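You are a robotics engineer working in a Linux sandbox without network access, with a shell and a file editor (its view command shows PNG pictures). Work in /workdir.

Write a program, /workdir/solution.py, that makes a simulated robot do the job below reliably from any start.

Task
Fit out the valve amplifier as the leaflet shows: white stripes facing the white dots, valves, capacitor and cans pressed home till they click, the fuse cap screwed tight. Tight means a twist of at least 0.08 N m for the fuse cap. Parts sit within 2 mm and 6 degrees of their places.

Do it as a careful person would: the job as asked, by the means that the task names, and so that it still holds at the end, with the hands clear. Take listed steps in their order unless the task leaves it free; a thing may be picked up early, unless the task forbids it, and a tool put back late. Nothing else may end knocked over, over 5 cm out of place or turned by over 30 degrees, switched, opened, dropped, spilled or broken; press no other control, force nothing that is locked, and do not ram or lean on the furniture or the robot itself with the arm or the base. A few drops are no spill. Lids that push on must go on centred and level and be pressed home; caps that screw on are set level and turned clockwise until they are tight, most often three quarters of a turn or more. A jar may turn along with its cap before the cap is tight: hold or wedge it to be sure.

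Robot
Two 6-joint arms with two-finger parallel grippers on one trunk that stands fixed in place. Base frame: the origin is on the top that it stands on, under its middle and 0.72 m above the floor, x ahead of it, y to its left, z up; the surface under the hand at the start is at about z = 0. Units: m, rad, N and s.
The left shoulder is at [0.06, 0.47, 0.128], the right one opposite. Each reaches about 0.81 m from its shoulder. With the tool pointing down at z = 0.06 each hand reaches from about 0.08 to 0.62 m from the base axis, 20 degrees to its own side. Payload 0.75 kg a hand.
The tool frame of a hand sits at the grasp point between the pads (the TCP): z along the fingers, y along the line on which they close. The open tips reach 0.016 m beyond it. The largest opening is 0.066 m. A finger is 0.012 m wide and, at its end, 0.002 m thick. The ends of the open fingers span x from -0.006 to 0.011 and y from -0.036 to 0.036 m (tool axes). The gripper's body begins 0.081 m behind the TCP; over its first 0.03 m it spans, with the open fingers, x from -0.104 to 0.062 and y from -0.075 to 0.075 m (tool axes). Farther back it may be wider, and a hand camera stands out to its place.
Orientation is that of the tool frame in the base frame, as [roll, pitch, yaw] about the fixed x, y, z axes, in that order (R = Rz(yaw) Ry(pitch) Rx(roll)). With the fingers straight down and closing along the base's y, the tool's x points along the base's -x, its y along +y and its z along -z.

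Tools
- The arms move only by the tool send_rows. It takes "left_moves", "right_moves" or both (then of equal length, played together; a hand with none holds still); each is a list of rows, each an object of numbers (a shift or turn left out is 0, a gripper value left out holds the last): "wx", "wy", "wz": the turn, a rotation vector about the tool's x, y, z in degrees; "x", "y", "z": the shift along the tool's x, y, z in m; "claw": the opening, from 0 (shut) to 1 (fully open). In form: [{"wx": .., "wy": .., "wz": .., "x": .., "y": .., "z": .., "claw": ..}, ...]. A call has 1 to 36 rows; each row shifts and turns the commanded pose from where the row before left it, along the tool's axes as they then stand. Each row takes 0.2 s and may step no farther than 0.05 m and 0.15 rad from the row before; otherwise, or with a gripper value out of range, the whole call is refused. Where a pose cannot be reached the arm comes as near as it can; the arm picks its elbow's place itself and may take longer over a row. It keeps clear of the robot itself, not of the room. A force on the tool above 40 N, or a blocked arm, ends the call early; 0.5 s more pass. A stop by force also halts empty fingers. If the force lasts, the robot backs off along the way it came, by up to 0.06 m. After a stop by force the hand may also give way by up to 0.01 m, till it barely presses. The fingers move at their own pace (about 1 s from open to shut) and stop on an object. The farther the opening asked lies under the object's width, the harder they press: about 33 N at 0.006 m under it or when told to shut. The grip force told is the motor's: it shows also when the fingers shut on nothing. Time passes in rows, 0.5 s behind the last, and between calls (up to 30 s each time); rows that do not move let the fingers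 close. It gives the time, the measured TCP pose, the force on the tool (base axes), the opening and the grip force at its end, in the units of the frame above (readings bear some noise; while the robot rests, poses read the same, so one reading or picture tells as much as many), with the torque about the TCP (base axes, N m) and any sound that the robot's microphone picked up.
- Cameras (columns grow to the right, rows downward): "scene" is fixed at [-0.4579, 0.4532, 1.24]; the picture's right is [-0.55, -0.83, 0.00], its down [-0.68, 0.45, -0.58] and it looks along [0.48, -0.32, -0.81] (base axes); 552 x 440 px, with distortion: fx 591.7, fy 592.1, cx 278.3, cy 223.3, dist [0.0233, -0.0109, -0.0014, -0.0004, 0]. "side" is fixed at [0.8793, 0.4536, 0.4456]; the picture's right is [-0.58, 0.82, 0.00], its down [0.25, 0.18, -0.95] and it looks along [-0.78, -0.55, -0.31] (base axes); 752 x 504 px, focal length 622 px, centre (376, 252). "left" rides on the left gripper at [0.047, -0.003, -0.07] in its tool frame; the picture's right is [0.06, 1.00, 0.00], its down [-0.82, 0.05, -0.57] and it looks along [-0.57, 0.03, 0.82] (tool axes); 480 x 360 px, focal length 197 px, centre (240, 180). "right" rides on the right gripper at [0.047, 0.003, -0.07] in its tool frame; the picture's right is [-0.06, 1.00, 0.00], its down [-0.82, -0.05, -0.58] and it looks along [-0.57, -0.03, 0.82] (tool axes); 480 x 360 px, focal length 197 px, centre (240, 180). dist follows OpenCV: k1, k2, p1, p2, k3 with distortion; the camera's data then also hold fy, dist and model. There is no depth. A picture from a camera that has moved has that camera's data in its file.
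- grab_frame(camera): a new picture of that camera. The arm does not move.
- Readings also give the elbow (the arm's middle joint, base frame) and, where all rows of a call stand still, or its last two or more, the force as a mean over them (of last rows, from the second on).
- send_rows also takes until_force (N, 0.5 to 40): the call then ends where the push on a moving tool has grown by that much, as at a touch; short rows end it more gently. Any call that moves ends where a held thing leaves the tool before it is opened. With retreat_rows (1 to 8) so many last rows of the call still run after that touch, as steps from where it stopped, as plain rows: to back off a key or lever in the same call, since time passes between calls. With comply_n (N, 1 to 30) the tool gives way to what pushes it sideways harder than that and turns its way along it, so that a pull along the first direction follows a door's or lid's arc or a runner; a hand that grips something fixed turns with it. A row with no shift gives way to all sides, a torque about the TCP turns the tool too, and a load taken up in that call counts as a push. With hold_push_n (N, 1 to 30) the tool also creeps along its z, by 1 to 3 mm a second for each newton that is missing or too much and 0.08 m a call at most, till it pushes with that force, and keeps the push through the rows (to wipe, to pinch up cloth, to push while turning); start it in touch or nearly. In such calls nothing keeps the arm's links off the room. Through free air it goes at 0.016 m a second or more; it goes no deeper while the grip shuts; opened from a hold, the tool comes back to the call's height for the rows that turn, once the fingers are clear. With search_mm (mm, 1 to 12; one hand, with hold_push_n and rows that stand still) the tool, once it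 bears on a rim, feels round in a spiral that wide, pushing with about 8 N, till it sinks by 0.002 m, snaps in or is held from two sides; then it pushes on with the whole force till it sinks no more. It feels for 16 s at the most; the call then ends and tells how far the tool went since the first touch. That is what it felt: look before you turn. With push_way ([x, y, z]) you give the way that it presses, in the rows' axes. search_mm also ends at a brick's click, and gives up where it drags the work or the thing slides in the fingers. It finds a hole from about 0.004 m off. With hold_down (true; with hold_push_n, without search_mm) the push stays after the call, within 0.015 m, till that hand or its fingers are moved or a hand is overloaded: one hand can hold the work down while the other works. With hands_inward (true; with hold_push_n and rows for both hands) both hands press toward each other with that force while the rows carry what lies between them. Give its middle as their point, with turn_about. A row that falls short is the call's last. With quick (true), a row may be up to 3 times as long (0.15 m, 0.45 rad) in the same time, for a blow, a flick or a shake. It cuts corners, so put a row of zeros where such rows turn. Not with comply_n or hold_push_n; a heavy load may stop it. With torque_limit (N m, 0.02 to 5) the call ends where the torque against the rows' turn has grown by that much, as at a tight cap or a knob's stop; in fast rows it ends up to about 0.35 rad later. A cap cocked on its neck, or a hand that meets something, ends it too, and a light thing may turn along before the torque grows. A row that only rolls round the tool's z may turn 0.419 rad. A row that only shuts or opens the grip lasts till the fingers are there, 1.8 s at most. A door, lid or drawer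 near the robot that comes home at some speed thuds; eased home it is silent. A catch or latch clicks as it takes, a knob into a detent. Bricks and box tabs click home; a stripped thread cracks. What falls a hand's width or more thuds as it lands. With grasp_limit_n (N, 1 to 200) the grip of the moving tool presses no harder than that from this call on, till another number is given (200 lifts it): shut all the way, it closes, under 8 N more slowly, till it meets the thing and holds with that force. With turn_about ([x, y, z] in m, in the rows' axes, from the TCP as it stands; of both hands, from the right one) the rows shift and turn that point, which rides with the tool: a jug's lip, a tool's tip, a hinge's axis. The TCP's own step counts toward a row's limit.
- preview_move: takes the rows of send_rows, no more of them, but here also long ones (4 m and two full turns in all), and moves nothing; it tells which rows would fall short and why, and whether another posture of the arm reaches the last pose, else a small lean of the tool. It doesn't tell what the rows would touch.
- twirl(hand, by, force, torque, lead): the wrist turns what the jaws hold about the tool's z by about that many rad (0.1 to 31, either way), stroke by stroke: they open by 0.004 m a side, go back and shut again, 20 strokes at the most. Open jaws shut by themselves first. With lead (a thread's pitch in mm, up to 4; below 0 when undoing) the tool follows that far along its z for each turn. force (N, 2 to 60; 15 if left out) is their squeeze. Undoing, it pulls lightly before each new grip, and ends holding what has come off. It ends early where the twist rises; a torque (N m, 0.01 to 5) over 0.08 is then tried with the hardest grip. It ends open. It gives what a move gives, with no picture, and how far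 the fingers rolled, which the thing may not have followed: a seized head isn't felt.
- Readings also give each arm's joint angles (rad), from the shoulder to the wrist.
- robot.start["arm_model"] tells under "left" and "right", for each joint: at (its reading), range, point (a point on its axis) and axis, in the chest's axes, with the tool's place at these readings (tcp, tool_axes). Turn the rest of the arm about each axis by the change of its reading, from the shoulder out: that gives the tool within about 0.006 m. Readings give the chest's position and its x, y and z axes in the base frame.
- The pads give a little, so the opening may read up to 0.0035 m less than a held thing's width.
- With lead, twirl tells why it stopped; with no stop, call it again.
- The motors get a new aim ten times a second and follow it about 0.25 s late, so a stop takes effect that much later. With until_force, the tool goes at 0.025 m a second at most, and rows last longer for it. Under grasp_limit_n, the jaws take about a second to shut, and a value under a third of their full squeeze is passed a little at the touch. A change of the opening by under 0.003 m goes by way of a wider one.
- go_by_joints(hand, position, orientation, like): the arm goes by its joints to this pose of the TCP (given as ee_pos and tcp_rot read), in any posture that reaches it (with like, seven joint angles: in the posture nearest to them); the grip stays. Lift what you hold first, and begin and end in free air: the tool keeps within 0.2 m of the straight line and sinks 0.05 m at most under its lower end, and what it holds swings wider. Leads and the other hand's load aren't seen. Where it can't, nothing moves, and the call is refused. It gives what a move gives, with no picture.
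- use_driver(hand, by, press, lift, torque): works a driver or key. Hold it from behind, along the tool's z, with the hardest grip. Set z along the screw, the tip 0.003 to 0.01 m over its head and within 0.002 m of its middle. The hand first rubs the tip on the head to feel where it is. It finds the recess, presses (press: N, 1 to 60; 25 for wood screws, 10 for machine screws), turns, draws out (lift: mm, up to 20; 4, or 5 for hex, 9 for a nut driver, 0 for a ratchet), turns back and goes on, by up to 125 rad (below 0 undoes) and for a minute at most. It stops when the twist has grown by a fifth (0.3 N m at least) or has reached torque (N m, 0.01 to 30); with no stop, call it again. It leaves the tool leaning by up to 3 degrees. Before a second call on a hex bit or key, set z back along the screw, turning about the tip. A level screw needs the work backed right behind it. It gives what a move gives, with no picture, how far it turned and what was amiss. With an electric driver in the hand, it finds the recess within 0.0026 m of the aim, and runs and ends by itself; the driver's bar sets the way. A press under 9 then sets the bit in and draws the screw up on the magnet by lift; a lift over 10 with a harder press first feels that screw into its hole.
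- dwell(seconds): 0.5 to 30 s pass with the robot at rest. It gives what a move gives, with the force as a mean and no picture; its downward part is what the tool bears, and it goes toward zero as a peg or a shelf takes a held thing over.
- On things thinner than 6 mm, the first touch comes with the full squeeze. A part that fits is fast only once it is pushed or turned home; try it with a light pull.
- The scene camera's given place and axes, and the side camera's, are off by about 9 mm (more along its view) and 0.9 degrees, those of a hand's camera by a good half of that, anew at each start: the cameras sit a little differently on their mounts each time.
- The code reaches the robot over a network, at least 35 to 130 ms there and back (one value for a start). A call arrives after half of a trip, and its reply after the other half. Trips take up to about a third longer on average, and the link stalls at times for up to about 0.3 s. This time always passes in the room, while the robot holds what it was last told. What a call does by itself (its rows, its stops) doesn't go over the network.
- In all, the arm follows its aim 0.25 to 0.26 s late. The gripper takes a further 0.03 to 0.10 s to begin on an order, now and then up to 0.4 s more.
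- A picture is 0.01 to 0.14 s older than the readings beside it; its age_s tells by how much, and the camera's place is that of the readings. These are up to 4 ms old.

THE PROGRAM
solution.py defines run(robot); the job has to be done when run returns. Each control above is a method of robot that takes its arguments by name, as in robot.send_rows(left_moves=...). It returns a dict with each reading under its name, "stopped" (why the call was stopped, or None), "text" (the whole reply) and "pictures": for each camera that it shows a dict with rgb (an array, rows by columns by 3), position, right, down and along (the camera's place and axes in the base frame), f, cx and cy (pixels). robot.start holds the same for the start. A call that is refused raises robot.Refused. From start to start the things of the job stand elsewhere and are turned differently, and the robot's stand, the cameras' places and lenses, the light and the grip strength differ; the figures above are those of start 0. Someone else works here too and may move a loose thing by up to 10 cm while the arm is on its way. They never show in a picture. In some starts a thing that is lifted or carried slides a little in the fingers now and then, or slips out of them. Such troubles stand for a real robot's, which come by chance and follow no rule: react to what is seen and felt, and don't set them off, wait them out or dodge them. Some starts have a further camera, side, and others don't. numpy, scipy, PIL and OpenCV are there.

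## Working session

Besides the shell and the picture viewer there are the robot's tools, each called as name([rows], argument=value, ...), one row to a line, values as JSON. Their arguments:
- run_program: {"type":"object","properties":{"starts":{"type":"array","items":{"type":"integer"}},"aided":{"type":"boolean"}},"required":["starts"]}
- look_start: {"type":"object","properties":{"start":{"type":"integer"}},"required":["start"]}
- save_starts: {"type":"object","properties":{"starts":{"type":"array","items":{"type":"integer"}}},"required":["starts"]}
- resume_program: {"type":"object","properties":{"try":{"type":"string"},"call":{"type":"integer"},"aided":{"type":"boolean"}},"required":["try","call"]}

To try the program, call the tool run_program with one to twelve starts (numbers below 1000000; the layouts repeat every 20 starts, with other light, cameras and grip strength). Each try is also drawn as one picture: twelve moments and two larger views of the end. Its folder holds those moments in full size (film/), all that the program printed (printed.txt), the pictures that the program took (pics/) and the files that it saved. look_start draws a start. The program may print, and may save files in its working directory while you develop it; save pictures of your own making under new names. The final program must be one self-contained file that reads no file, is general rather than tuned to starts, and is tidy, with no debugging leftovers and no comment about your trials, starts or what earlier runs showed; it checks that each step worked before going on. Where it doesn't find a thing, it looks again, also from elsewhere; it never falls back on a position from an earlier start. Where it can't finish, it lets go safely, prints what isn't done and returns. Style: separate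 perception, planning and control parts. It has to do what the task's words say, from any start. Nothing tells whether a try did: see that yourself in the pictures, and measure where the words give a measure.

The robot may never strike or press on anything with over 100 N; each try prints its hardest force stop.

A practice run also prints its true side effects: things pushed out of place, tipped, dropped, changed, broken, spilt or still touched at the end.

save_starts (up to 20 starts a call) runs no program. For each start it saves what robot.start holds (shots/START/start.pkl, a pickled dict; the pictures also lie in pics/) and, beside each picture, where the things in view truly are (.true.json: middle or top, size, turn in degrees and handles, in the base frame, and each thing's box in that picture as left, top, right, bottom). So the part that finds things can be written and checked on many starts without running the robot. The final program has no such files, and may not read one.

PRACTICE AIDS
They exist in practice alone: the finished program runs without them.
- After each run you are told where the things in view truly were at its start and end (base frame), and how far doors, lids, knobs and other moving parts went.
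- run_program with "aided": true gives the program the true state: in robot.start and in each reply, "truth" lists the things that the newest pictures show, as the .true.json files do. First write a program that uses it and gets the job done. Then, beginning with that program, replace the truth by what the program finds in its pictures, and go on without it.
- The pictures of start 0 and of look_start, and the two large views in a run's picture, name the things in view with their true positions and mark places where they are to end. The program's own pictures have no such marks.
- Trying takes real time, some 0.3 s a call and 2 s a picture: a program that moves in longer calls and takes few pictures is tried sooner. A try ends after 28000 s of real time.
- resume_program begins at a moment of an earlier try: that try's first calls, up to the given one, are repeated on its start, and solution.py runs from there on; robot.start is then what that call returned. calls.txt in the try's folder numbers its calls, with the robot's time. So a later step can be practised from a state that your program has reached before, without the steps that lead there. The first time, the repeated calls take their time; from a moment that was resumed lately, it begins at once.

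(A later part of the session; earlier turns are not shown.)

View /workdir/v/m0.png

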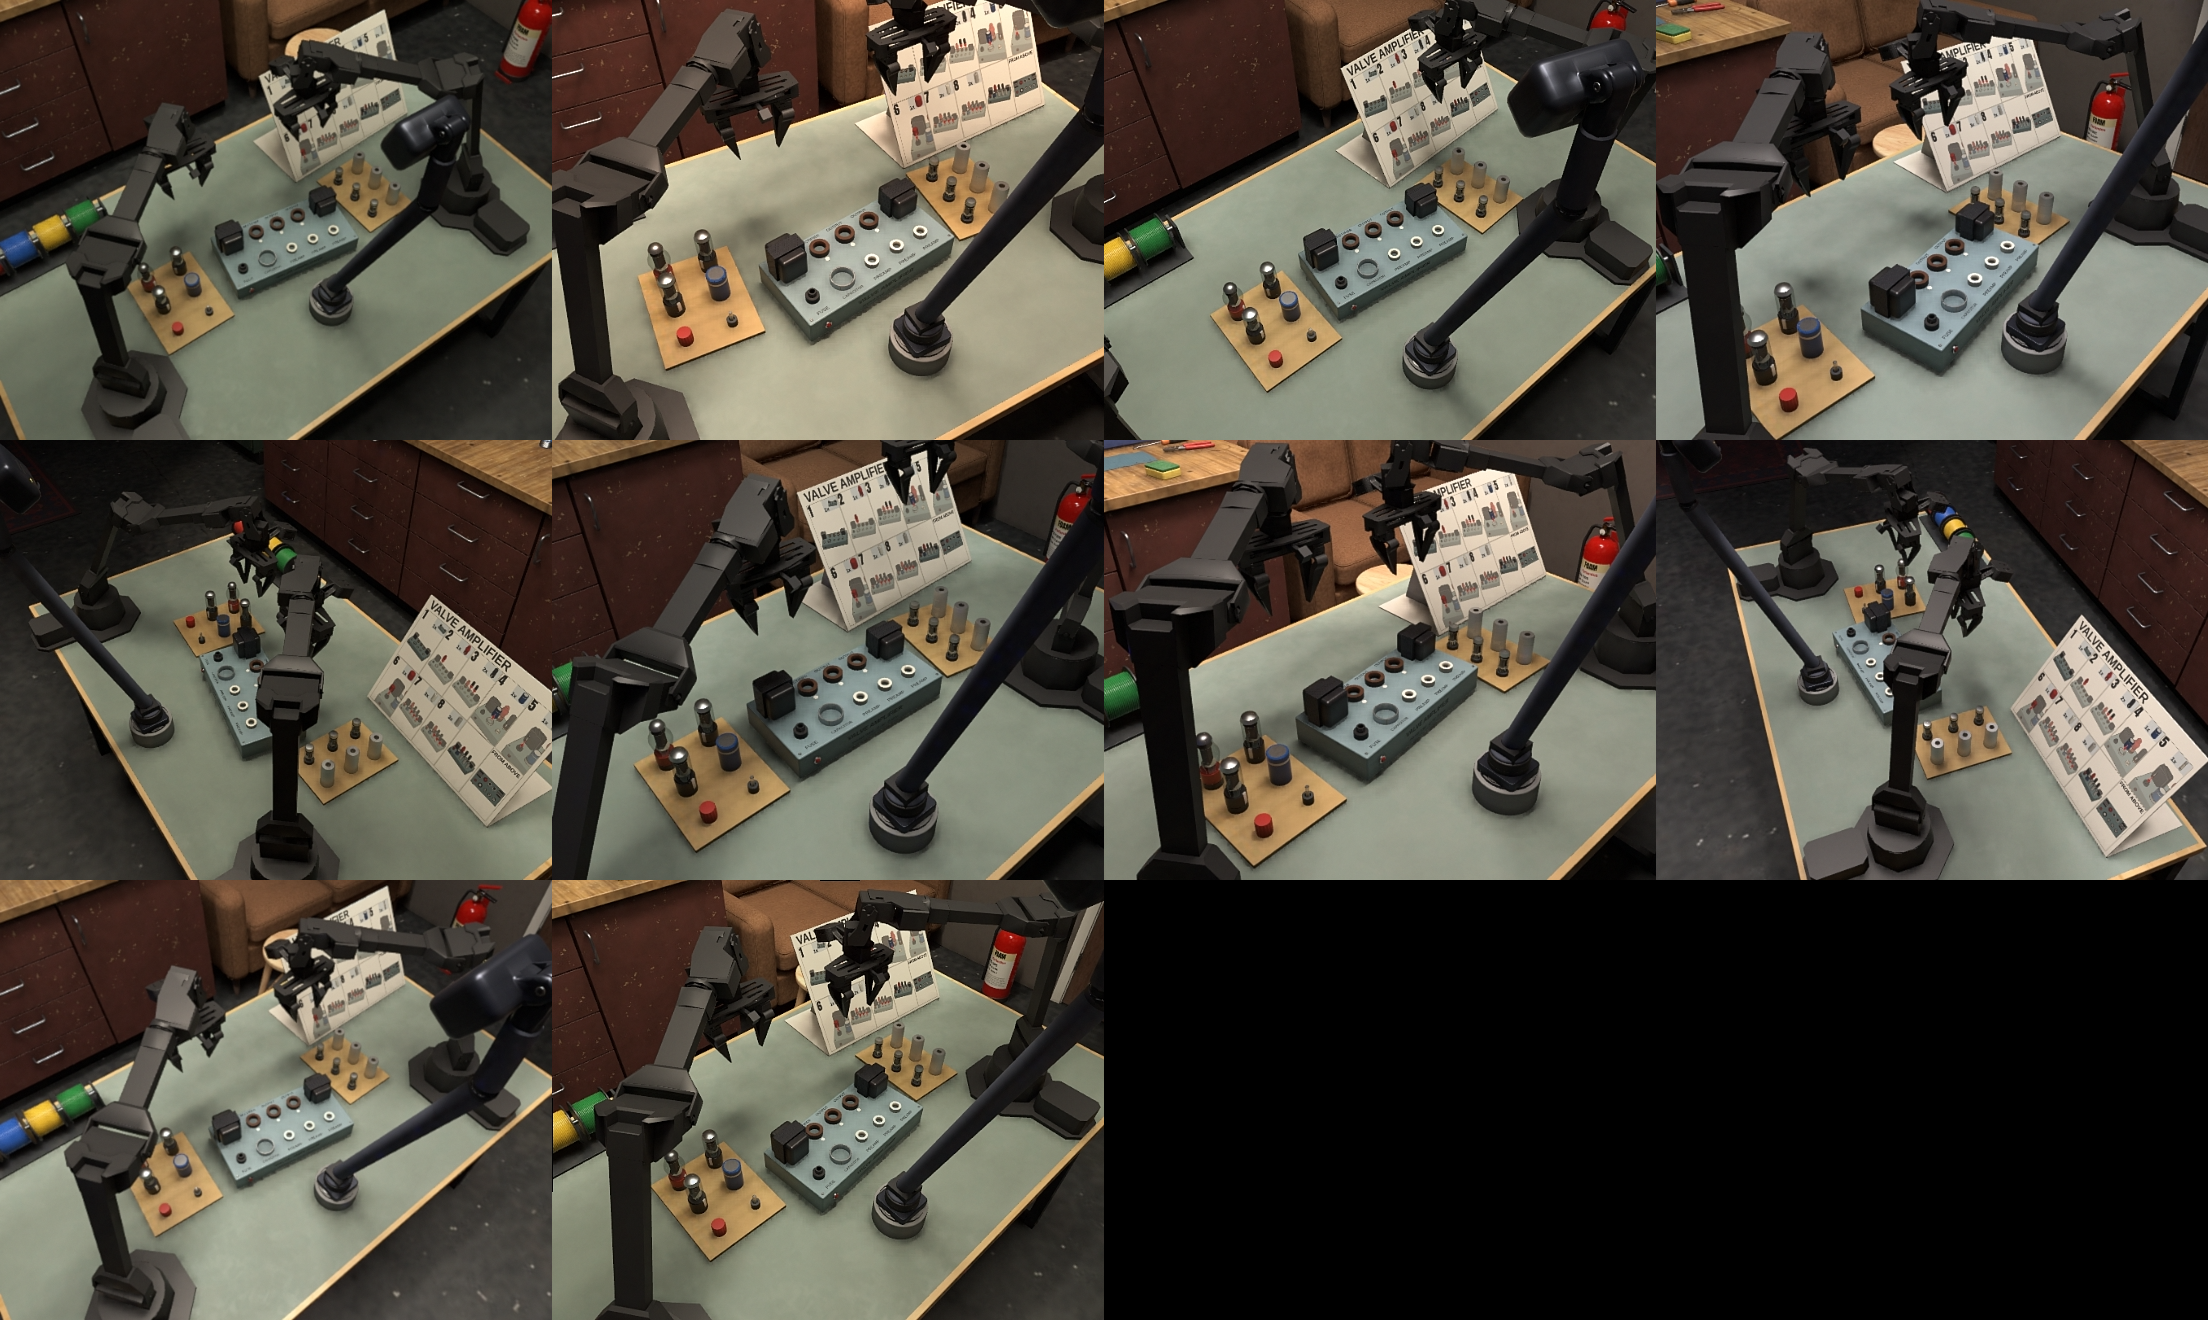

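```bash
cd /workdir; cat > solution.py <<'E'
import numpy as np, time
from scipy.spatial.transform import Rotation as Rot
def run(robot):
    print([a for a in dir(robot) if not a.startswith('_')])
    r=robot.send_rows(right_moves=[{"z":-0.01}])
    print(r['text']); print(list(r), list(r['pictures']))
    for y in (-0.22,-0.30,-0.38,-0.46):
      for x,z in ((0.37,0.21),(0.32,0.12)):
        R=Rot.from_euler('y',-28,degrees=True)*Rot.from_euler('xyz',[np.pi,0,np.pi])
        if z<0.15: R=Rot.from_euler('y',-15,degrees=True)*Rot.from_euler('xyz',[np.pi,0,np.pi])
        try:
            r=robot.go_by_joints(hand='right',position=[x,y,z],orientation=list(R.as_euler('xyz')))
            print(r['text'])
        except robot.Refused as e:
            print('refused',e)
        r=robot.grab_frame(camera='right')
        print(r['text'], list(r))
E
```

```text
(no output)
```

run_program(starts=[0], aided=true)

```text
start 0: the program ran to its end; ended at 11 s after 17 calls; force stops 0; side effects: none; picture: runs/002_start0/film.png
truly, at the start (base frame, m): amplifier chassis middle [0.189, -0.002, 0.058], turned -98.0 degrees; ceramic fuse middle [0.142, 0.24, 0.025], turned -90.0 degrees; rectifier valve middle [0.278, 0.32, 0.059], turned -50.0 degrees; output valve middle [0.278, 0.24, 0.056], turned -145.0 degrees; output valve middle [0.21, 0.32, 0.056], turned -65.0 degrees; smoothing capacitor middle [0.21, 0.24, 0.038], turned -90.0 degrees; fuse cap middle [0.142, 0.32, 0.022], turned -90.0 degrees; preamp valve middle [0.147, -0.245, 0.037], turned -87.0 degrees; preamp valve middle [0.212, -0.241, 0.037], turned -87.0 degrees; preamp valve middle [0.278, -0.238, 0.037], turned -87.0 degrees; screening can middle [0.15, -0.313, 0.041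], turned -87.0 degrees; screening can middle [0.216, -0.309, 0.041], turned -87.0 degrees; screening can middle [0.282, -0.306, 0.041], turned -87.0 degrees; large valve board middle [0.21, 0.28, 0.012], turned -90.0 degrees; small valve board middle [0.214, -0.275, 0.009], turned -87.0 degrees; amplifier leaflet middle [0.453, -0.352, 0.133], turned -86.0 degrees
truly, at the end (base frame, m): amplifier chassis middle [0.189, -0.002, 0.058], turned -98.0 degrees; ceramic fuse middle [0.142, 0.24, 0.025], turned -90.0 degrees; rectifier valve middle [0.278, 0.32, 0.059], turned -50.0 degrees; output valve middle [0.278, 0.24, 0.056], turned -145.0 degrees; output valve middle [0.21, 0.32, 0.056], turned -65.0 degrees; smoothing capacitor middle [0.21, 0.24, 0.038], turned -90.0 degrees; fuse cap middle [0.142, 0.32, 0.022], turned -90.0 degrees; preamp valve middle [0.147, -0.245, 0.037], turned -87.0 degrees; preamp valve middle [0.212, -0.241, 0.037], turned -87.0 degrees; preamp valve middle [0.278, -0.238, 0.037], turned -87.0 degrees; screening can middle [0.15, -0.313, 0.041], turned -87.0 degrees; screening can middle [0.216, -0.309, 0.041], turned -87.0 degrees; screening can middle [0.282, -0.306, 0.041], turned -87.0 degrees; amplifier leaflet middle [0.453, -0.352, 0.133], turned -86.0 degrees; small valve board middle [0.214, -0.275, 0.009], turned -87.0 degrees; large valve board middle [0.21, 0.28, 0.012], turned -90.0 degrees
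0.0076, -0.4914, 0.4288]
chest position: [0.0001, 0.0002, 0.1278]
chest axes: [[1.0, 0.0, 0.0], [0.0, 1.0, 0.0], [0.0, 0.0, 1.0]]
taken ['stopped', 'text', 'taken', 'truth', 'pictures']
clock: 8.3
left_ee_pos: [0.3119, 0.1651, 0.245]
left_tcp_rot: [3.131, -0.011, 3.14]
left_wrist_force: [0.2, -0.4, 0.1]
left_torque: [0.01, -0.07, 0.01]
left_gripper_width: 0.0658
left_grip_force: 0.0
left_joint angles: [0.88, 0.136, 0.0, 1.342, 0.002, 1.679, 0.876]
left_elbow: [0.1231, 0.3934, 0.419]
right_ee_pos: [0.3195, -0.3813, 0.1197]
right_tcp_rot: [-3.14, 0.262, 3.138]
right_wrist_force: [0.0, -1.2, 3.3]
right_torque: [-0.15, 0.15, 0.01]
right_gripper_width: 0.0662
right_grip_force: 0.1
right_joint angles: [0.405, -0.36, 0.0, 2.332, -0.129, 0.934, 0.471]
right_elbow: [0.0139, -0.4902, 0.4274]
chest position: [0.0001, 0.0002, 0.1278]
chest axes: [[1.0, 0.0, 0.0], [0.0, 1.0, 0.0], [0.0, 0.0, 1.0]]
taken ['stopped', 'text', 'taken', 'truth', 'pictures']
clock: 9.6
left_ee_pos: [0.3119, 0.1651, 0.2451]
left_tcp_rot: [3.131, -0.011, 3.14]
left_wrist_force: [-0.2, -0.7, -0.5]
left_torque: [0.0, -0.06, 0.01]
left_gripper_width: 0.0658
left_grip_force: 0.0
left_joint angles: [0.88, 0.136, 0.0, 1.342, 0.002, 1.679, 0.876]
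left_elbow: [0.1231, 0.3934, 0.419]
right_ee_pos: [0.3677, -0.4599, 0.1995]
right_tcp_rot: [-3.138, 0.456, -3.14]
right_wrist_force: [2.0, 1.2, -4.5]
right_torque: [-0.04, -0.25, 0.02]
right_gripper_width: 0.0662
right_grip_force: 0.1
right_joint angles: [0.049, -0.449, 0.0, 2.171, -0.03, 0.965, 0.058]
right_elbow: [-0.0164, -0.4722, 0.4234]
chest position: [0.0001, 0.0002, 0.1278]
chest axes: [[1.0, 0.0, 0.0], [0.0, 1.0, 0.0], [0.0, 0.0, 1.0]]
taken ['stopped', 'text', 'taken', 'truth', 'pictures']
clock: 10.8
left_ee_pos: [0.3119, 0.1651, 0.2451]
left_tcp_rot: [3.131, -0.011, 3.14]
left_wrist_force: [0.6, 0.3, -1.1]
left_torque: [0.0, -0.04, 0.01]
left_gripper_width: 0.0658
left_grip_force: 0.1
left_joint angles: [0.88, 0.136, 0.0, 1.342, 0.002, 1.679, 0.876]
left_elbow: [0.1231, 0.3934, 0.419]
right_ee_pos: [0.3192, -0.4606, 0.1201]
right_tcp_rot: [-3.14, 0.259, -3.14]
right_wrist_force: [-0.8, -0.2, 2.2]
right_torque: [-0.04, 0.14, -0.01]
right_gripper_width: 0.0662
right_grip_force: 0.1
right_joint angles: [0.045, -0.424, 0.0, 2.381, -0.017, 0.929, 0.052]
right_elbow: [-0.0093, -0.4753, 0.4264]
chest position: [0.0001, 0.0002, 0.1278]
chest axes: [[1.0, 0.0, 0.0], [0.0, 1.0, 0.0], [0.0, 0.0, 1.0]]
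taken ['stopped', 'text', 'taken', 'truth', 'pictures']
```

```bash
cd /workdir; ls -R runs/002_start0 | head -70; head -c 3000 runs/002_start0/printed.txt; cat runs/002_start0/calls.txt | head -30
```

```text
runs/002_start0:
calls.txt
film
film.png
pics
printed.txt
solution.py

runs/002_start0/film:
00_0s.png
01_0s.png
02_0s.png
03_6s.png
04_6s.png
05_6s.png
06_6s.png
07_6s.png
08_6s.png
09_11s.png
10_11s.png
11_11s.png

runs/002_start0/pics:
000_left.json
000_left.png
000_right.json
000_right.png
000_scene.json
000_scene.png
000_side.json
000_side.png
003_right.json
003_right.png
005_right.json
005_right.png
007_right.json
007_right.png
010_right.json
010_right.png
012_right.json
012_right.png
014_right.json
014_right.png
016_right.json
016_right.png
018_right.json
018_right.png
['Refused', 'start']
clock: 0.9
left_ee_pos: [0.3119, 0.165, 0.2449]
left_tcp_rot: [3.131, -0.011, 3.14]
left_wrist_force: [-0.4, 0.1, -0.4]
left_torque: [0.01, -0.06, 0.02]
left_gripper_width: 0.0658
left_grip_force: 0.1
left_joint angles: [0.88, 0.136, 0.0, 1.342, 0.002, 1.677, 0.876]
left_elbow: [0.1231, 0.3934, 0.419]
right_ee_pos: [0.2637, -0.116, 0.2995]
right_tcp_rot: [-3.133, -0.005, -3.14]
right_wrist_force: [-3.4, -7.5, -5.5]
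right_torque: [0.21, -0.04, 0.03]
right_gripper_width: 0.0662
right_grip_force: 0.1
right_joint angles: [1.049, 0.225, 0.0, 1.033, 0.0, 1.894, 1.045]
right_elbow: [0.1234, -0.3629, 0.4066]
right joints allow a turn about the tool's z of: [1.92, -4.014]
chest position: [0.0001, 0.0002, 0.1278]
chest axes: [[1.0, 0.0, 0.0], [0.0, 1.0, 0.0], [0.0, 0.0, 1.0]]
['stopped', 'text', 'clock', 'left_ee_pos', 'left_tcp_rot', 'left_wrist_force', 'left_torque', 'left_gripper_width', 'left_grip_force', 'left_joint angles', 'left_elbow', 'right_ee_pos', 'right_tcp_rot', 'right_wrist_force', 'right_torque', 'right_gripper_width', 'right_grip_force', 'right_joint angles', 'right_elbow', "right joints allow a turn about the tool's z of", 'chest position', 'chest axes', 'truth', 'pictures'] []
clock: 2.5
left_ee_pos: [0.3119, 0.165, 0.245]
left_tcp_rot: [3.131, -0.011, 3.14]
left_wrist_force: [-0.3, 0.7, 0.4]
left_torque: [0.0, -0.07, 0.02]
left_gripper_width: 0.0658
left_grip_force: 0.1
left_joint angles: [0.88, 0.136, 0.0, 1.342, 0.002, 1.677, 0.876]
left_elbow: [0.1231, 0.3934, 0.419]
right_ee_pos: [0.3689, -0.2182, 0.2]
right_tcp_rot: [-3.126, 0.462, -3.135]
right_wrist_force: [4.2, 5.0, 1.0]
right_torque: [-0.09, 0.12, -0.08]
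right_gripper_width: 0.0662
right_grip_force: 0.1
right_joint angles: [0.859, -0.061, 0.0, 1.808, -0.394, 1.122, 0.979]
right_elbow: [0.089, -0.4358, 0.4303]
chest position: [0.0001, 0.0002, 0.1278]
chest axes: [[1.0, 0.0, 0.0], [0.0, 1.0, 0.0], [0.0, 0.0, 1.0]]
taken ['stopped', 'text', 'taken', 'truth', 'pictures']
clock: 3.7
left_ee_pos: [0.3119, 0.1651, 0.245]
left_tcp_rot: [3.131, -0.011, 3.14]
left_wrist_force: [-0.7, -0.6, 0.0]
left_torque: [-0.02, -0.05, 0.02]
left_gripper_width: 0.0658
left_grip_force: 0.0
left_joint angles: [0.88, 0.136, 0.0, 1.342, 0.002, 1.677, 0.876]
left_elbow: [0.1231, 0.3934, 0.419]
right_ee_pos: [0.3209, -0.2215, 0.1196]
right_tcp_rot: [-3.135, 0.263, -3.136]
right_wrist_force: [0.0, 1.7, 2.6]
right_torque: [-0.18, 0.08, -0.03]
right_gripper_width: 0.0662
right_grip_force: 0.1
right_joint angles: [0.874, -0.033, 0.0, 2.005, -0.241, 1.016, 0.979]
right_elbow: [0.0914, -0.433, 0.4316]
chest position: [0.0001, 0.0002, 0.1278]
chest axes: [[1.0, 0.0, 0.0], [0.0, 1.0, 0.0], [0.0, 0.0, 1.0]]
taken ['stopped', 'text', 'taken', 'truth', 'pictures']
clock: 4.8
left_ee_pos: [0.3119, 0.1651, 0.245]
left_tcp_rot: [3.131, -0.011, 3.14]
left_wrist_force: [0.6, 0.4, 0.2]
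left_torque: [0.01, -0.02, 0.01]
left_gripper_width: 0.0658
left_grip_force: 0.1
left_joint angles: [0.88, 0.136, 0.0, 1 0.9 s send_rows
2 2.5 s go_by_joints
3 2.6 s grab_frame
4 3.7 s go_by_joints
5 3.8 s grab_frame
6 4.8 s go_by_joints
7 5.0 s grab_frame
8 6.0 s go_by_joints
9 6.1 s grab_frame
10 7.2 s go_by_joints
11 7.3 s grab_frame
12 8.3 s go_by_joints
13 8.4 s grab_frame
14 9.6 s go_by_joints
15 9.7 s grab_frame
16 10.8 s go_by_joints
17 10.8 s grab_frame
```

```bash
cd /workdir; cat > mont.py <<'E'
import sys, cv2, numpy as np
def mont(files,out,cols=2,scale=2,rot=False,crop=None):
    ims=[]
    for f in files:
        im=cv2.imread(f) if isinstance(f,str) else f
        if crop: im=im[crop[1]:crop[3],crop[0]:crop[2]]
        if rot: im=im[::-1,::-1]
        im=cv2.resize(im,None,fx=scale,fy=scale,interpolation=cv2.INTER_CUBIC)
        if isinstance(f,str): cv2.putText(im,f.split('/')[-1][:-4],(3,14),0,0.5,(0,255,255),1)
        ims.append(im)
    h=max(i.shape[0] for i in ims); w=max(i.shape[1] for i in ims)
    ims=[np.pad(i,((0,h-i.shape[0]),(0,w-i.shape[1]),(0,0))) for i in ims]
    while len(ims)%cols: ims.append(np.zeros_like(ims[0]))
    cv2.imwrite(out,np.vstack([np.hstack(ims[j:j+cols]) for j in range(0,len(ims),cols)]))
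if __name__=='__main__':
    import argparse
    a=argparse.ArgumentParser(); a.add_argument('f',nargs='+'); a.add_argument('-o',default='/workdir/v/m.png'); a.add_argument('-c',type=int,default=2); a.add_argument('-s',type=float,default=2); a.add_argument('-r',action='store_true'); a.add_argument('--crop',type=int,nargs=4)
    a=a.parse_args(); mont(a.f,a.o,a.c,a.s,a.r,a.crop)
E
P=runs/002_start0/pics; python3 mont.py -r $P/003_right.png $P/007_right.png $P/012_right.png $P/016_right.png -o v/a.png;  python3 mont.py -r $P/005_right.png $P/010_right.png $P/014_right.png $P/018_right.png -o v/b.png
```

```text
(no output)
```

View /workdir/v/a.png

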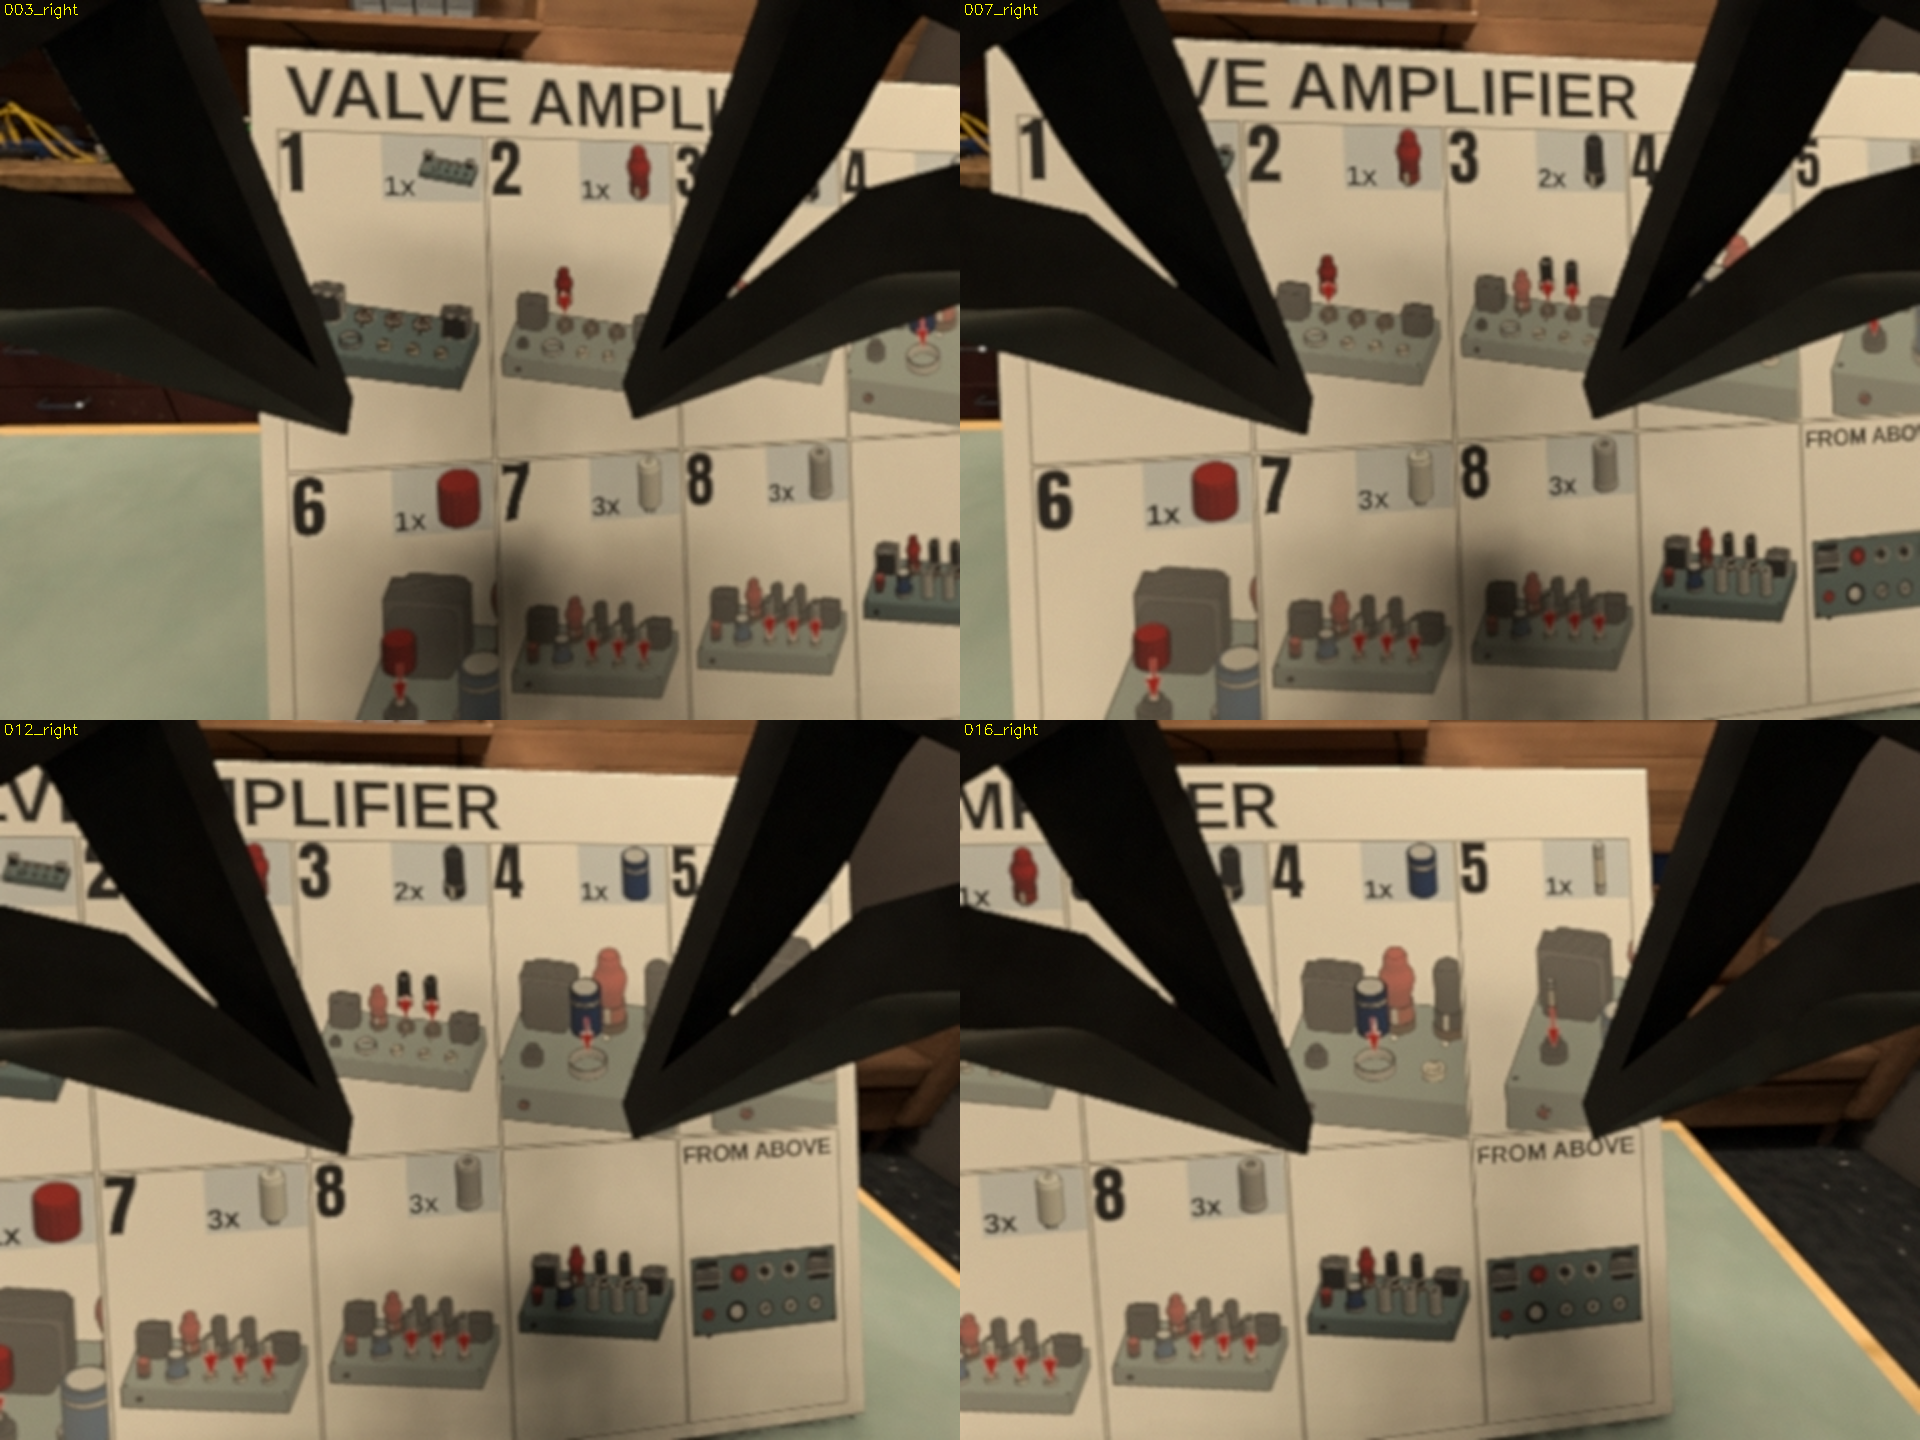

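View /workdir/v/b.png

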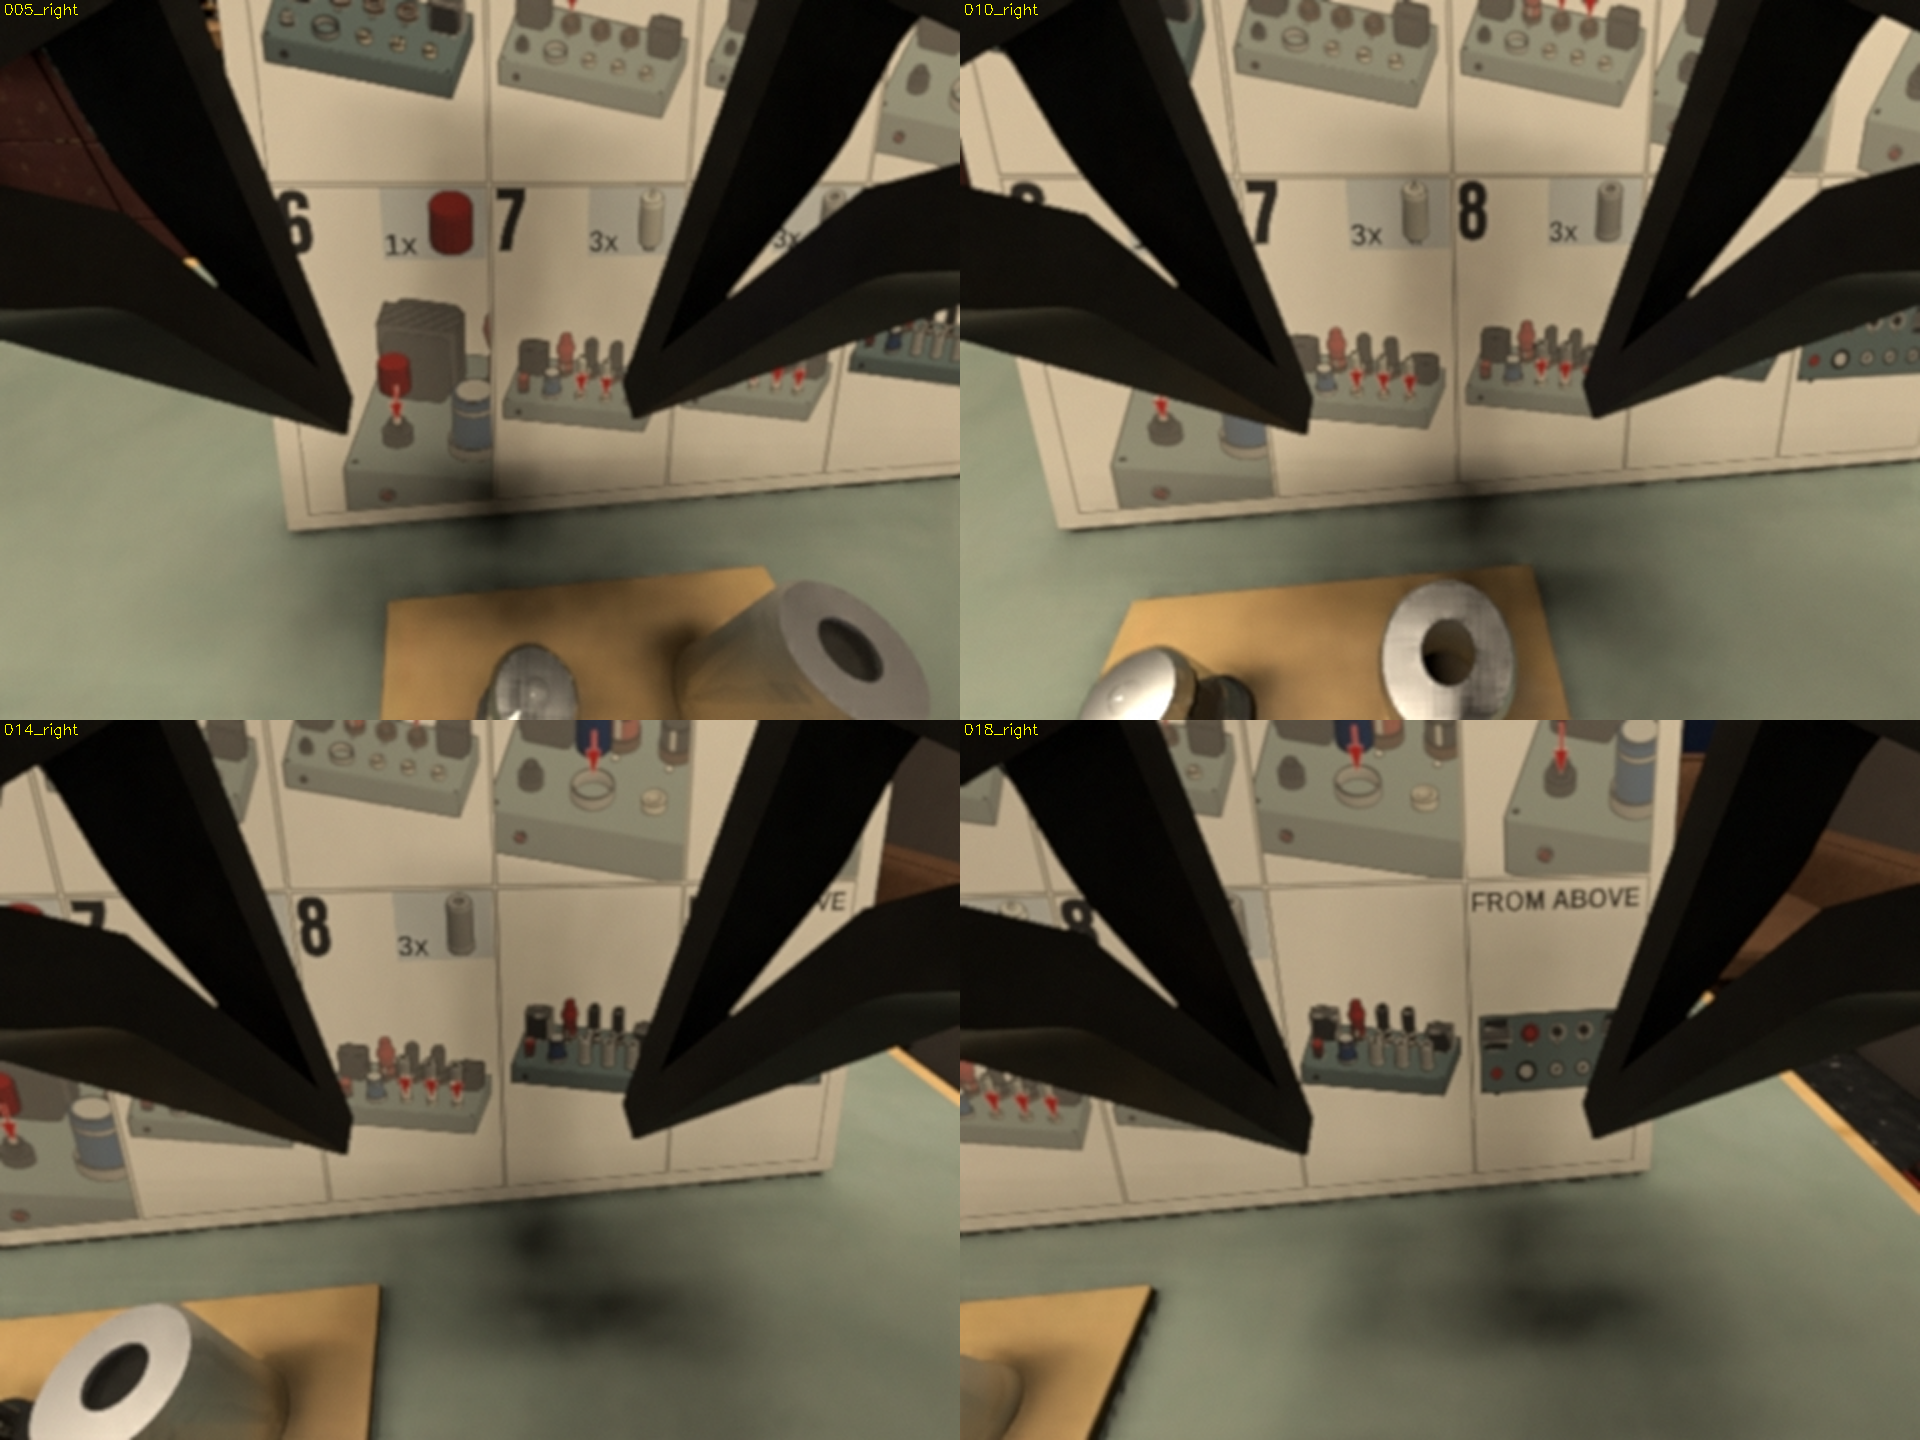

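```bash
cd /workdir; cat > solution.py <<'E'
import numpy as np, time, pickle
from scipy.spatial.transform import Rotation as Rot
LOG=[]
def pose(yaw=0,pitch=0):
    return list((Rot.from_euler('z',yaw,degrees=True)*Rot.from_euler('y',-pitch,degrees=True)*Rot.from_euler('xyz',[np.pi,0,np.pi])).as_euler('xyz'))
def run(robot):
    def go(h,p,yaw=0,pitch=0):
        try:
            r=robot.go_by_joints(hand=h,position=list(p),orientation=pose(yaw,pitch))
        except robot.Refused as e:
            print('refused',p,yaw,pitch,e); return
        r2=robot.dwell(seconds=0.5)
        g=robot.grab_frame(camera=h)
        print(p,yaw,pitch,r[h+'_ee_pos'],r2[h+'_ee_pos'],r2[h+'_tcp_rot'],r2[h+'_joint angles'],g['taken'])
        LOG.append((h,r2,g))
    go('right',(0.25,-0.25,0.25))
    for p,yaw,pitch in [((0.21,0.0,0.24),0,-20),((0.21,0.08,0.16),0,-20),((0.21,-0.06,0.16),0,-20),
       ((0.20,0.05,0.10),0,0),((0.14,0.13,0.10),0,0),((0.14,0.06,0.10),0,0),((0.14,-0.02,0.09),0,0),((0.22,0.0,0.10),0,-10),((0.2,0.1,0.2),0,0),
       ((0.23,0.28,0.2),0,-20),((0.13,0.24,0.07),0,0),((0.13,0.32,0.07),0,0),((0.12,0.28,0.08),0,25),((0.15,0.28,0.16),0,0),((0.2,0.28,0.15),0,0),((0.27,0.32,0.15),0,0),((0.27,0.24,0.15),0,0),((0.3,0.3,0.25),0,0)]:
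        go('left',p,yaw,pitch)
    for p,yaw,pitch in [((0.21,-0.27,0.2),0,-20),((0.12,-0.27,0.1),0,10),((0.14,-0.245,0.09),0,0),((0.14,-0.313,0.1),0,0),((0.2,-0.2,0.2),0,0),((0.21,-0.02,0.24),0,-20),((0.14,-0.07,0.1),0,0)]:
        go('right',p,yaw,pitch)
    pickle.dump(LOG,open('log.pkl','wb'))
E
```

```text
(no output)
```

run_program(starts=[0], aided=true)

```text
start 0: the program ran to its end; ended at 64 s after 76 calls; force stops 1, the hardest at 50 N; side effects: none; picture: runs/003_start0/film.png
truly, at the start (base frame, m): amplifier chassis middle [0.189, -0.002, 0.058], turned -98.0 degrees; ceramic fuse middle [0.142, 0.24, 0.025], turned -90.0 degrees; rectifier valve middle [0.278, 0.32, 0.059], turned -50.0 degrees; output valve middle [0.278, 0.24, 0.056], turned -145.0 degrees; output valve middle [0.21, 0.32, 0.056], turned -65.0 degrees; smoothing capacitor middle [0.21, 0.24, 0.038], turned -90.0 degrees; fuse cap middle [0.142, 0.32, 0.022], turned -90.0 degrees; preamp valve middle [0.147, -0.245, 0.037], turned -87.0 degrees; preamp valve middle [0.212, -0.241, 0.037], turned -87.0 degrees; preamp valve middle [0.278, -0.238, 0.037], turned -87.0 degrees; screening can middle [0.15, -0.313, 0.041], turned -87.0 degrees; screening can middle [0.216, -0.309, 0.041], turned -87.0 degrees; screening can middle [0.282, -0.306, 0.041], turned -87.0 degrees; large valve board middle [0.21, 0.28, 0.012], turned -90.0 degrees; small valve board middle [0.214, -0.275, 0.009], turned -87.0 degrees; amplifier leaflet middle [0.453, -0.352, 0.133], turned -86.0 degrees
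truly, at the end (base frame, m): amplifier chassis middle [0.189, -0.002, 0.058], turned -98.0 degrees; ceramic fuse middle [0.142, 0.24, 0.025], turned -90.0 degrees; rectifier valve middle [0.278, 0.32, 0.059], turned -50.0 degrees; output valve middle [0.278, 0.24, 0.056], turned -145.0 degrees; output valve middle [0.21, 0.32, 0.056], turned -65.0 degrees; smoothing capacitor middle [0.21, 0.24, 0.038], turned -90.0 degrees; fuse cap middle [0.142, 0.32, 0.022], turned -90.0 degrees; preamp valve middle [0.147, -0.245, 0.037], turned -87.0 degrees; preamp valve middle [0.212, -0.241, 0.037], turned -87.0 degrees; preamp valve middle [0.278, -0.238, 0.037], turned -87.0 degrees; screening can middle [0.15, -0.313, 0.041], turned -87.0 degrees; screening can middle [0.216, -0.309, 0.041], turned -87.0 degrees; screening can middle [0.282, -0.306, 0.041], turned -87.0 degrees; small valve board middle [0.214, -0.275, 0.009], turned -87.0 degrees; large valve board middle [0.21, 0.28, 0.012], turned -90.0 degrees; amplifier leaflet middle [0.453, -0.352, 0.133], turned -86.0 degrees
7, 1.47, 1.159] 
(0.2, 0.1, 0.2) 0 0 [0.2016, 0.0975, 0.1891] [0.2017, 0.0981, 0.1887] [3.122, -0.01, -3.142] [1.206, 0.15, 0.0, 1.511, 0.003, 1.501, 1.204] 
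(0.23, 0.28, 0.2) 0 -20 [0.2318, 0.2783, 0.1949] [0.2312, 0.279, 0.1946] [3.128, -0.358, -3.14] [0.677, -0.152, 0.0, 1.895, 0.213, 1.686, 0.668] 
(0.13, 0.24, 0.07) 0 0 [0.1296, 0.2419, 0.0667] [0.1297, 0.2422, 0.0664] [3.121, -0.009, -3.14] [1.272, -0.215, 0.0, 2.379, 0.003, 1.0, 1.271] 
(0.13, 0.32, 0.07) 0 0 [0.13, 0.319, 0.0682] [0.1296, 0.3198, 0.0677] [3.135, -0.005, 3.142] [1.134, -0.499, 0.0, 2.602, 0.002, 1.047, 1.133] 
(0.12, 0.28, 0.08) 0 25 [0.1196, 0.2846, 0.0764] [0.1198, 0.2839, 0.0765] [3.128, 0.429, 3.136] [1.693, -0.384, 0.0, 2.559, -0.483, 1.087, 1.944] 
(0.15, 0.28, 0.16) 0 0 [0.149, 0.2827, 0.1531] [0.1489, 0.2825, 0.1536] [3.119, -0.007, 3.138] [1.133, -0.459, 0.0, 2.265, -0.003, 1.36, 1.129] 
(0.2, 0.28, 0.15) 0 0 [0.1964, 0.2844, 0.1455] [0.1968, 0.2835, 0.1457] [3.126, -0.007, 3.14] [0.939, -0.372, 0.0, 2.225, -0.003, 1.306, 0.937] 
(0.27, 0.32, 0.15) 0 0 [0.2654, 0.3226, 0.1453] [0.2656, 0.3224, 0.1454] [3.129, -0.012, 3.14] [0.625, -0.297, 0.0, 2.162, -0.003, 1.293, 0.621] 
(0.27, 0.24, 0.15) 0 0 [0.2671, 0.2444, 0.1452] [0.2675, 0.244, 0.1452] [3.127, -0.009, 3.14] [0.829, -0.12, 0.0, 1.988, -0.002, 1.29, 0.827] 
(0.3, 0.3, 0.25) 0 0 [0.3001, 0.2994, 0.2393] [0.2997, 0.2998, 0.2401] [3.122, -0.022, 3.14] [0.62, -0.195, 0.0, 1.747, -0.002, 1.62, 0.618] 
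(0.21, -0.27, 0.2) 0 -20 [0.2114, -0.2697, 0.1993] [0.2105, -0.2699, 0.1988] [-3.134, -0.344, 3.141] [0.747, -0.194, 0.0, 1.923, 0.227, 1.672, 0.738] 
(0.12, -0.27, 0.1) 0 10 [0.1198, -0.2713, 0.0979] [0.1199, -0.2716, 0.0976] [-3.124, 0.169, -3.136] [1.44, -0.412, 0.0, 2.44, -0.188, 1.117, 1.52] 
(0.14, -0.245, 0.09) 0 0 [0.1384, -0.251, 0.0861] [0.1382, -0.2506, 0.0862] [-3.124, -0.002, -3.138] [1.232, -0.278, 0.0, 2.36, -0.003, 1.077, 1.229] 
(0.14, -0.313, 0.1) 0 0 [0.1402, -0.3121, 0.098] [0.1399, -0.3128, 0.0978] [-3.135, 0.0, -3.138] [1.103, -0.518, 0.0, 2.503, -0.003, 1.164, 1.101] 
(0.2, -0.2, 0.2) 0 0 [0.1994, -0.2031, 0.1945] [0.1996, -0.2027, 0.1948] [-3.129, -0.002, -3.14] [1.093, -0.175, 0.0, 1.878, -0.003, 1.452, 1.089] 
(0.21, -0.02, 0.24) 0 -20 [0.2113, -0.0208, 0.2334] [0.2113, -0.0206, 0.2334] [-3.124, -0.351, 3.135] [1.119, 0.569, 0.0, 0.757, 0.335, 1.967, 1.229] 
(0.14, -0.07, 0.1) 0 0 [0.14, -0.0715, 0.0886] [0.1401, -0.0715, 0.0884] [-3.112, -0.012, 3.14] [1.37, 0.264, 0.0, 1.698, 0.007, 1.211, 1.368]
```

```bash
cd /workdir; head -9 runs/003_start0/printed.txt; ls runs/003_start0/ runs/003_start0/pics | grep -v json | tr '\n' ' '; F=($(ls runs/003_start0/pics/*.png | grep -v 000_)); python3 mont.py -r ${F[@]:1:9} -c 3 -s 1.4 -o v/a.png;  python3 mont.py -r ${F[@]:10:9} -c 3 -s 1.4 -o v/b.png; python3 mont.py -r ${F[@]:19:9} -c 3 -s 1.4 -o v/c.png
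```

```text
(0.25, -0.25, 0.25) 0 0 [0.2508, -0.2483, 0.2443] [0.2505, -0.2487, 0.2438] [-3.124, -0.014, 3.141] [0.859, -0.206, 0.0, 1.745, 0.0, 1.627, 0.859] 
(0.21, 0.0, 0.24) 0 -20 [0.2108, 0.0001, 0.2327] [0.2107, 0.0002, 0.233] [3.124, -0.351, -3.138] [1.136, 0.702, 0.0, 0.522, 0.353, 2.058, 1.281] 
(0.21, 0.08, 0.16) 0 -20 [0.2088, 0.0789, 0.1473] [0.2087, 0.0792, 0.1471] [3.11, -0.368, -3.137] [1.063, 0.351, 0.0, 1.407, 0.305, 1.595, 1.037] 
refused (0.21, -0.06, 0.16) 0 -20 it found no way there; nothing moved
(0.2, 0.05, 0.1) 0 0 [0.2048, 0.0637, 0.1175] [0.2049, 0.0635, 0.118] [3.115, -0.025, -3.088] [1.222, 0.311, 0.0, 1.522, 0.016, 1.342, 1.272] 
(0.14, 0.13, 0.1) 0 0 [0.1406, 0.1315, 0.0917] [0.1405, 0.1319, 0.0915] [3.11, -0.01, -3.138] [1.335, 0.084, 0.0, 1.939, 0.003, 1.152, 1.335] 
(0.14, 0.06, 0.1) 0 0 [0.1394, 0.0643, 0.0946] [0.1398, 0.0636, 0.0944] [3.124, -0.007, -3.14] [1.375, 0.271, 0.0, 1.665, 0.003, 1.225, 1.375] 
(0.14, -0.02, 0.09) 0 0 [0.1405, -0.0127, 0.0838] [0.1406, -0.0128, 0.0838] [3.108, -0.007, -3.14] [1.405, 0.538, 0.0, 1.274, 0.003, 1.365, 1.405] 
(0.22, 0.0, 0.1) 0 -10 [0.2235, 0.0043, 0.0932] [0.22, 0.0033, 0.0926] [3.121, -0.176, -3.134] [1.178, 0.583, 0.0, 1.176, 0.157, 1.47, 1.159] 
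runs/003_start0/: calls.txt film film.png log.pkl pics printed.txt solution.py  runs/003_start0/pics: 000_left.png 000_right.png 000_scene.png 000_side.png 003_right.png 007_left.png 010_left.png 015_left.png 018_left.png 021_left.png 025_left.png 028_left.png 032_left.png 035_left.png 039_left.png 042_left.png 045_left.png 049_left.png 052_left.png 056_left.png 059_left.png 063_left.png 066_right.png 069_right.png 073_right.png 076_right.png 080_right.png 083_right.png 087_right.png 
```

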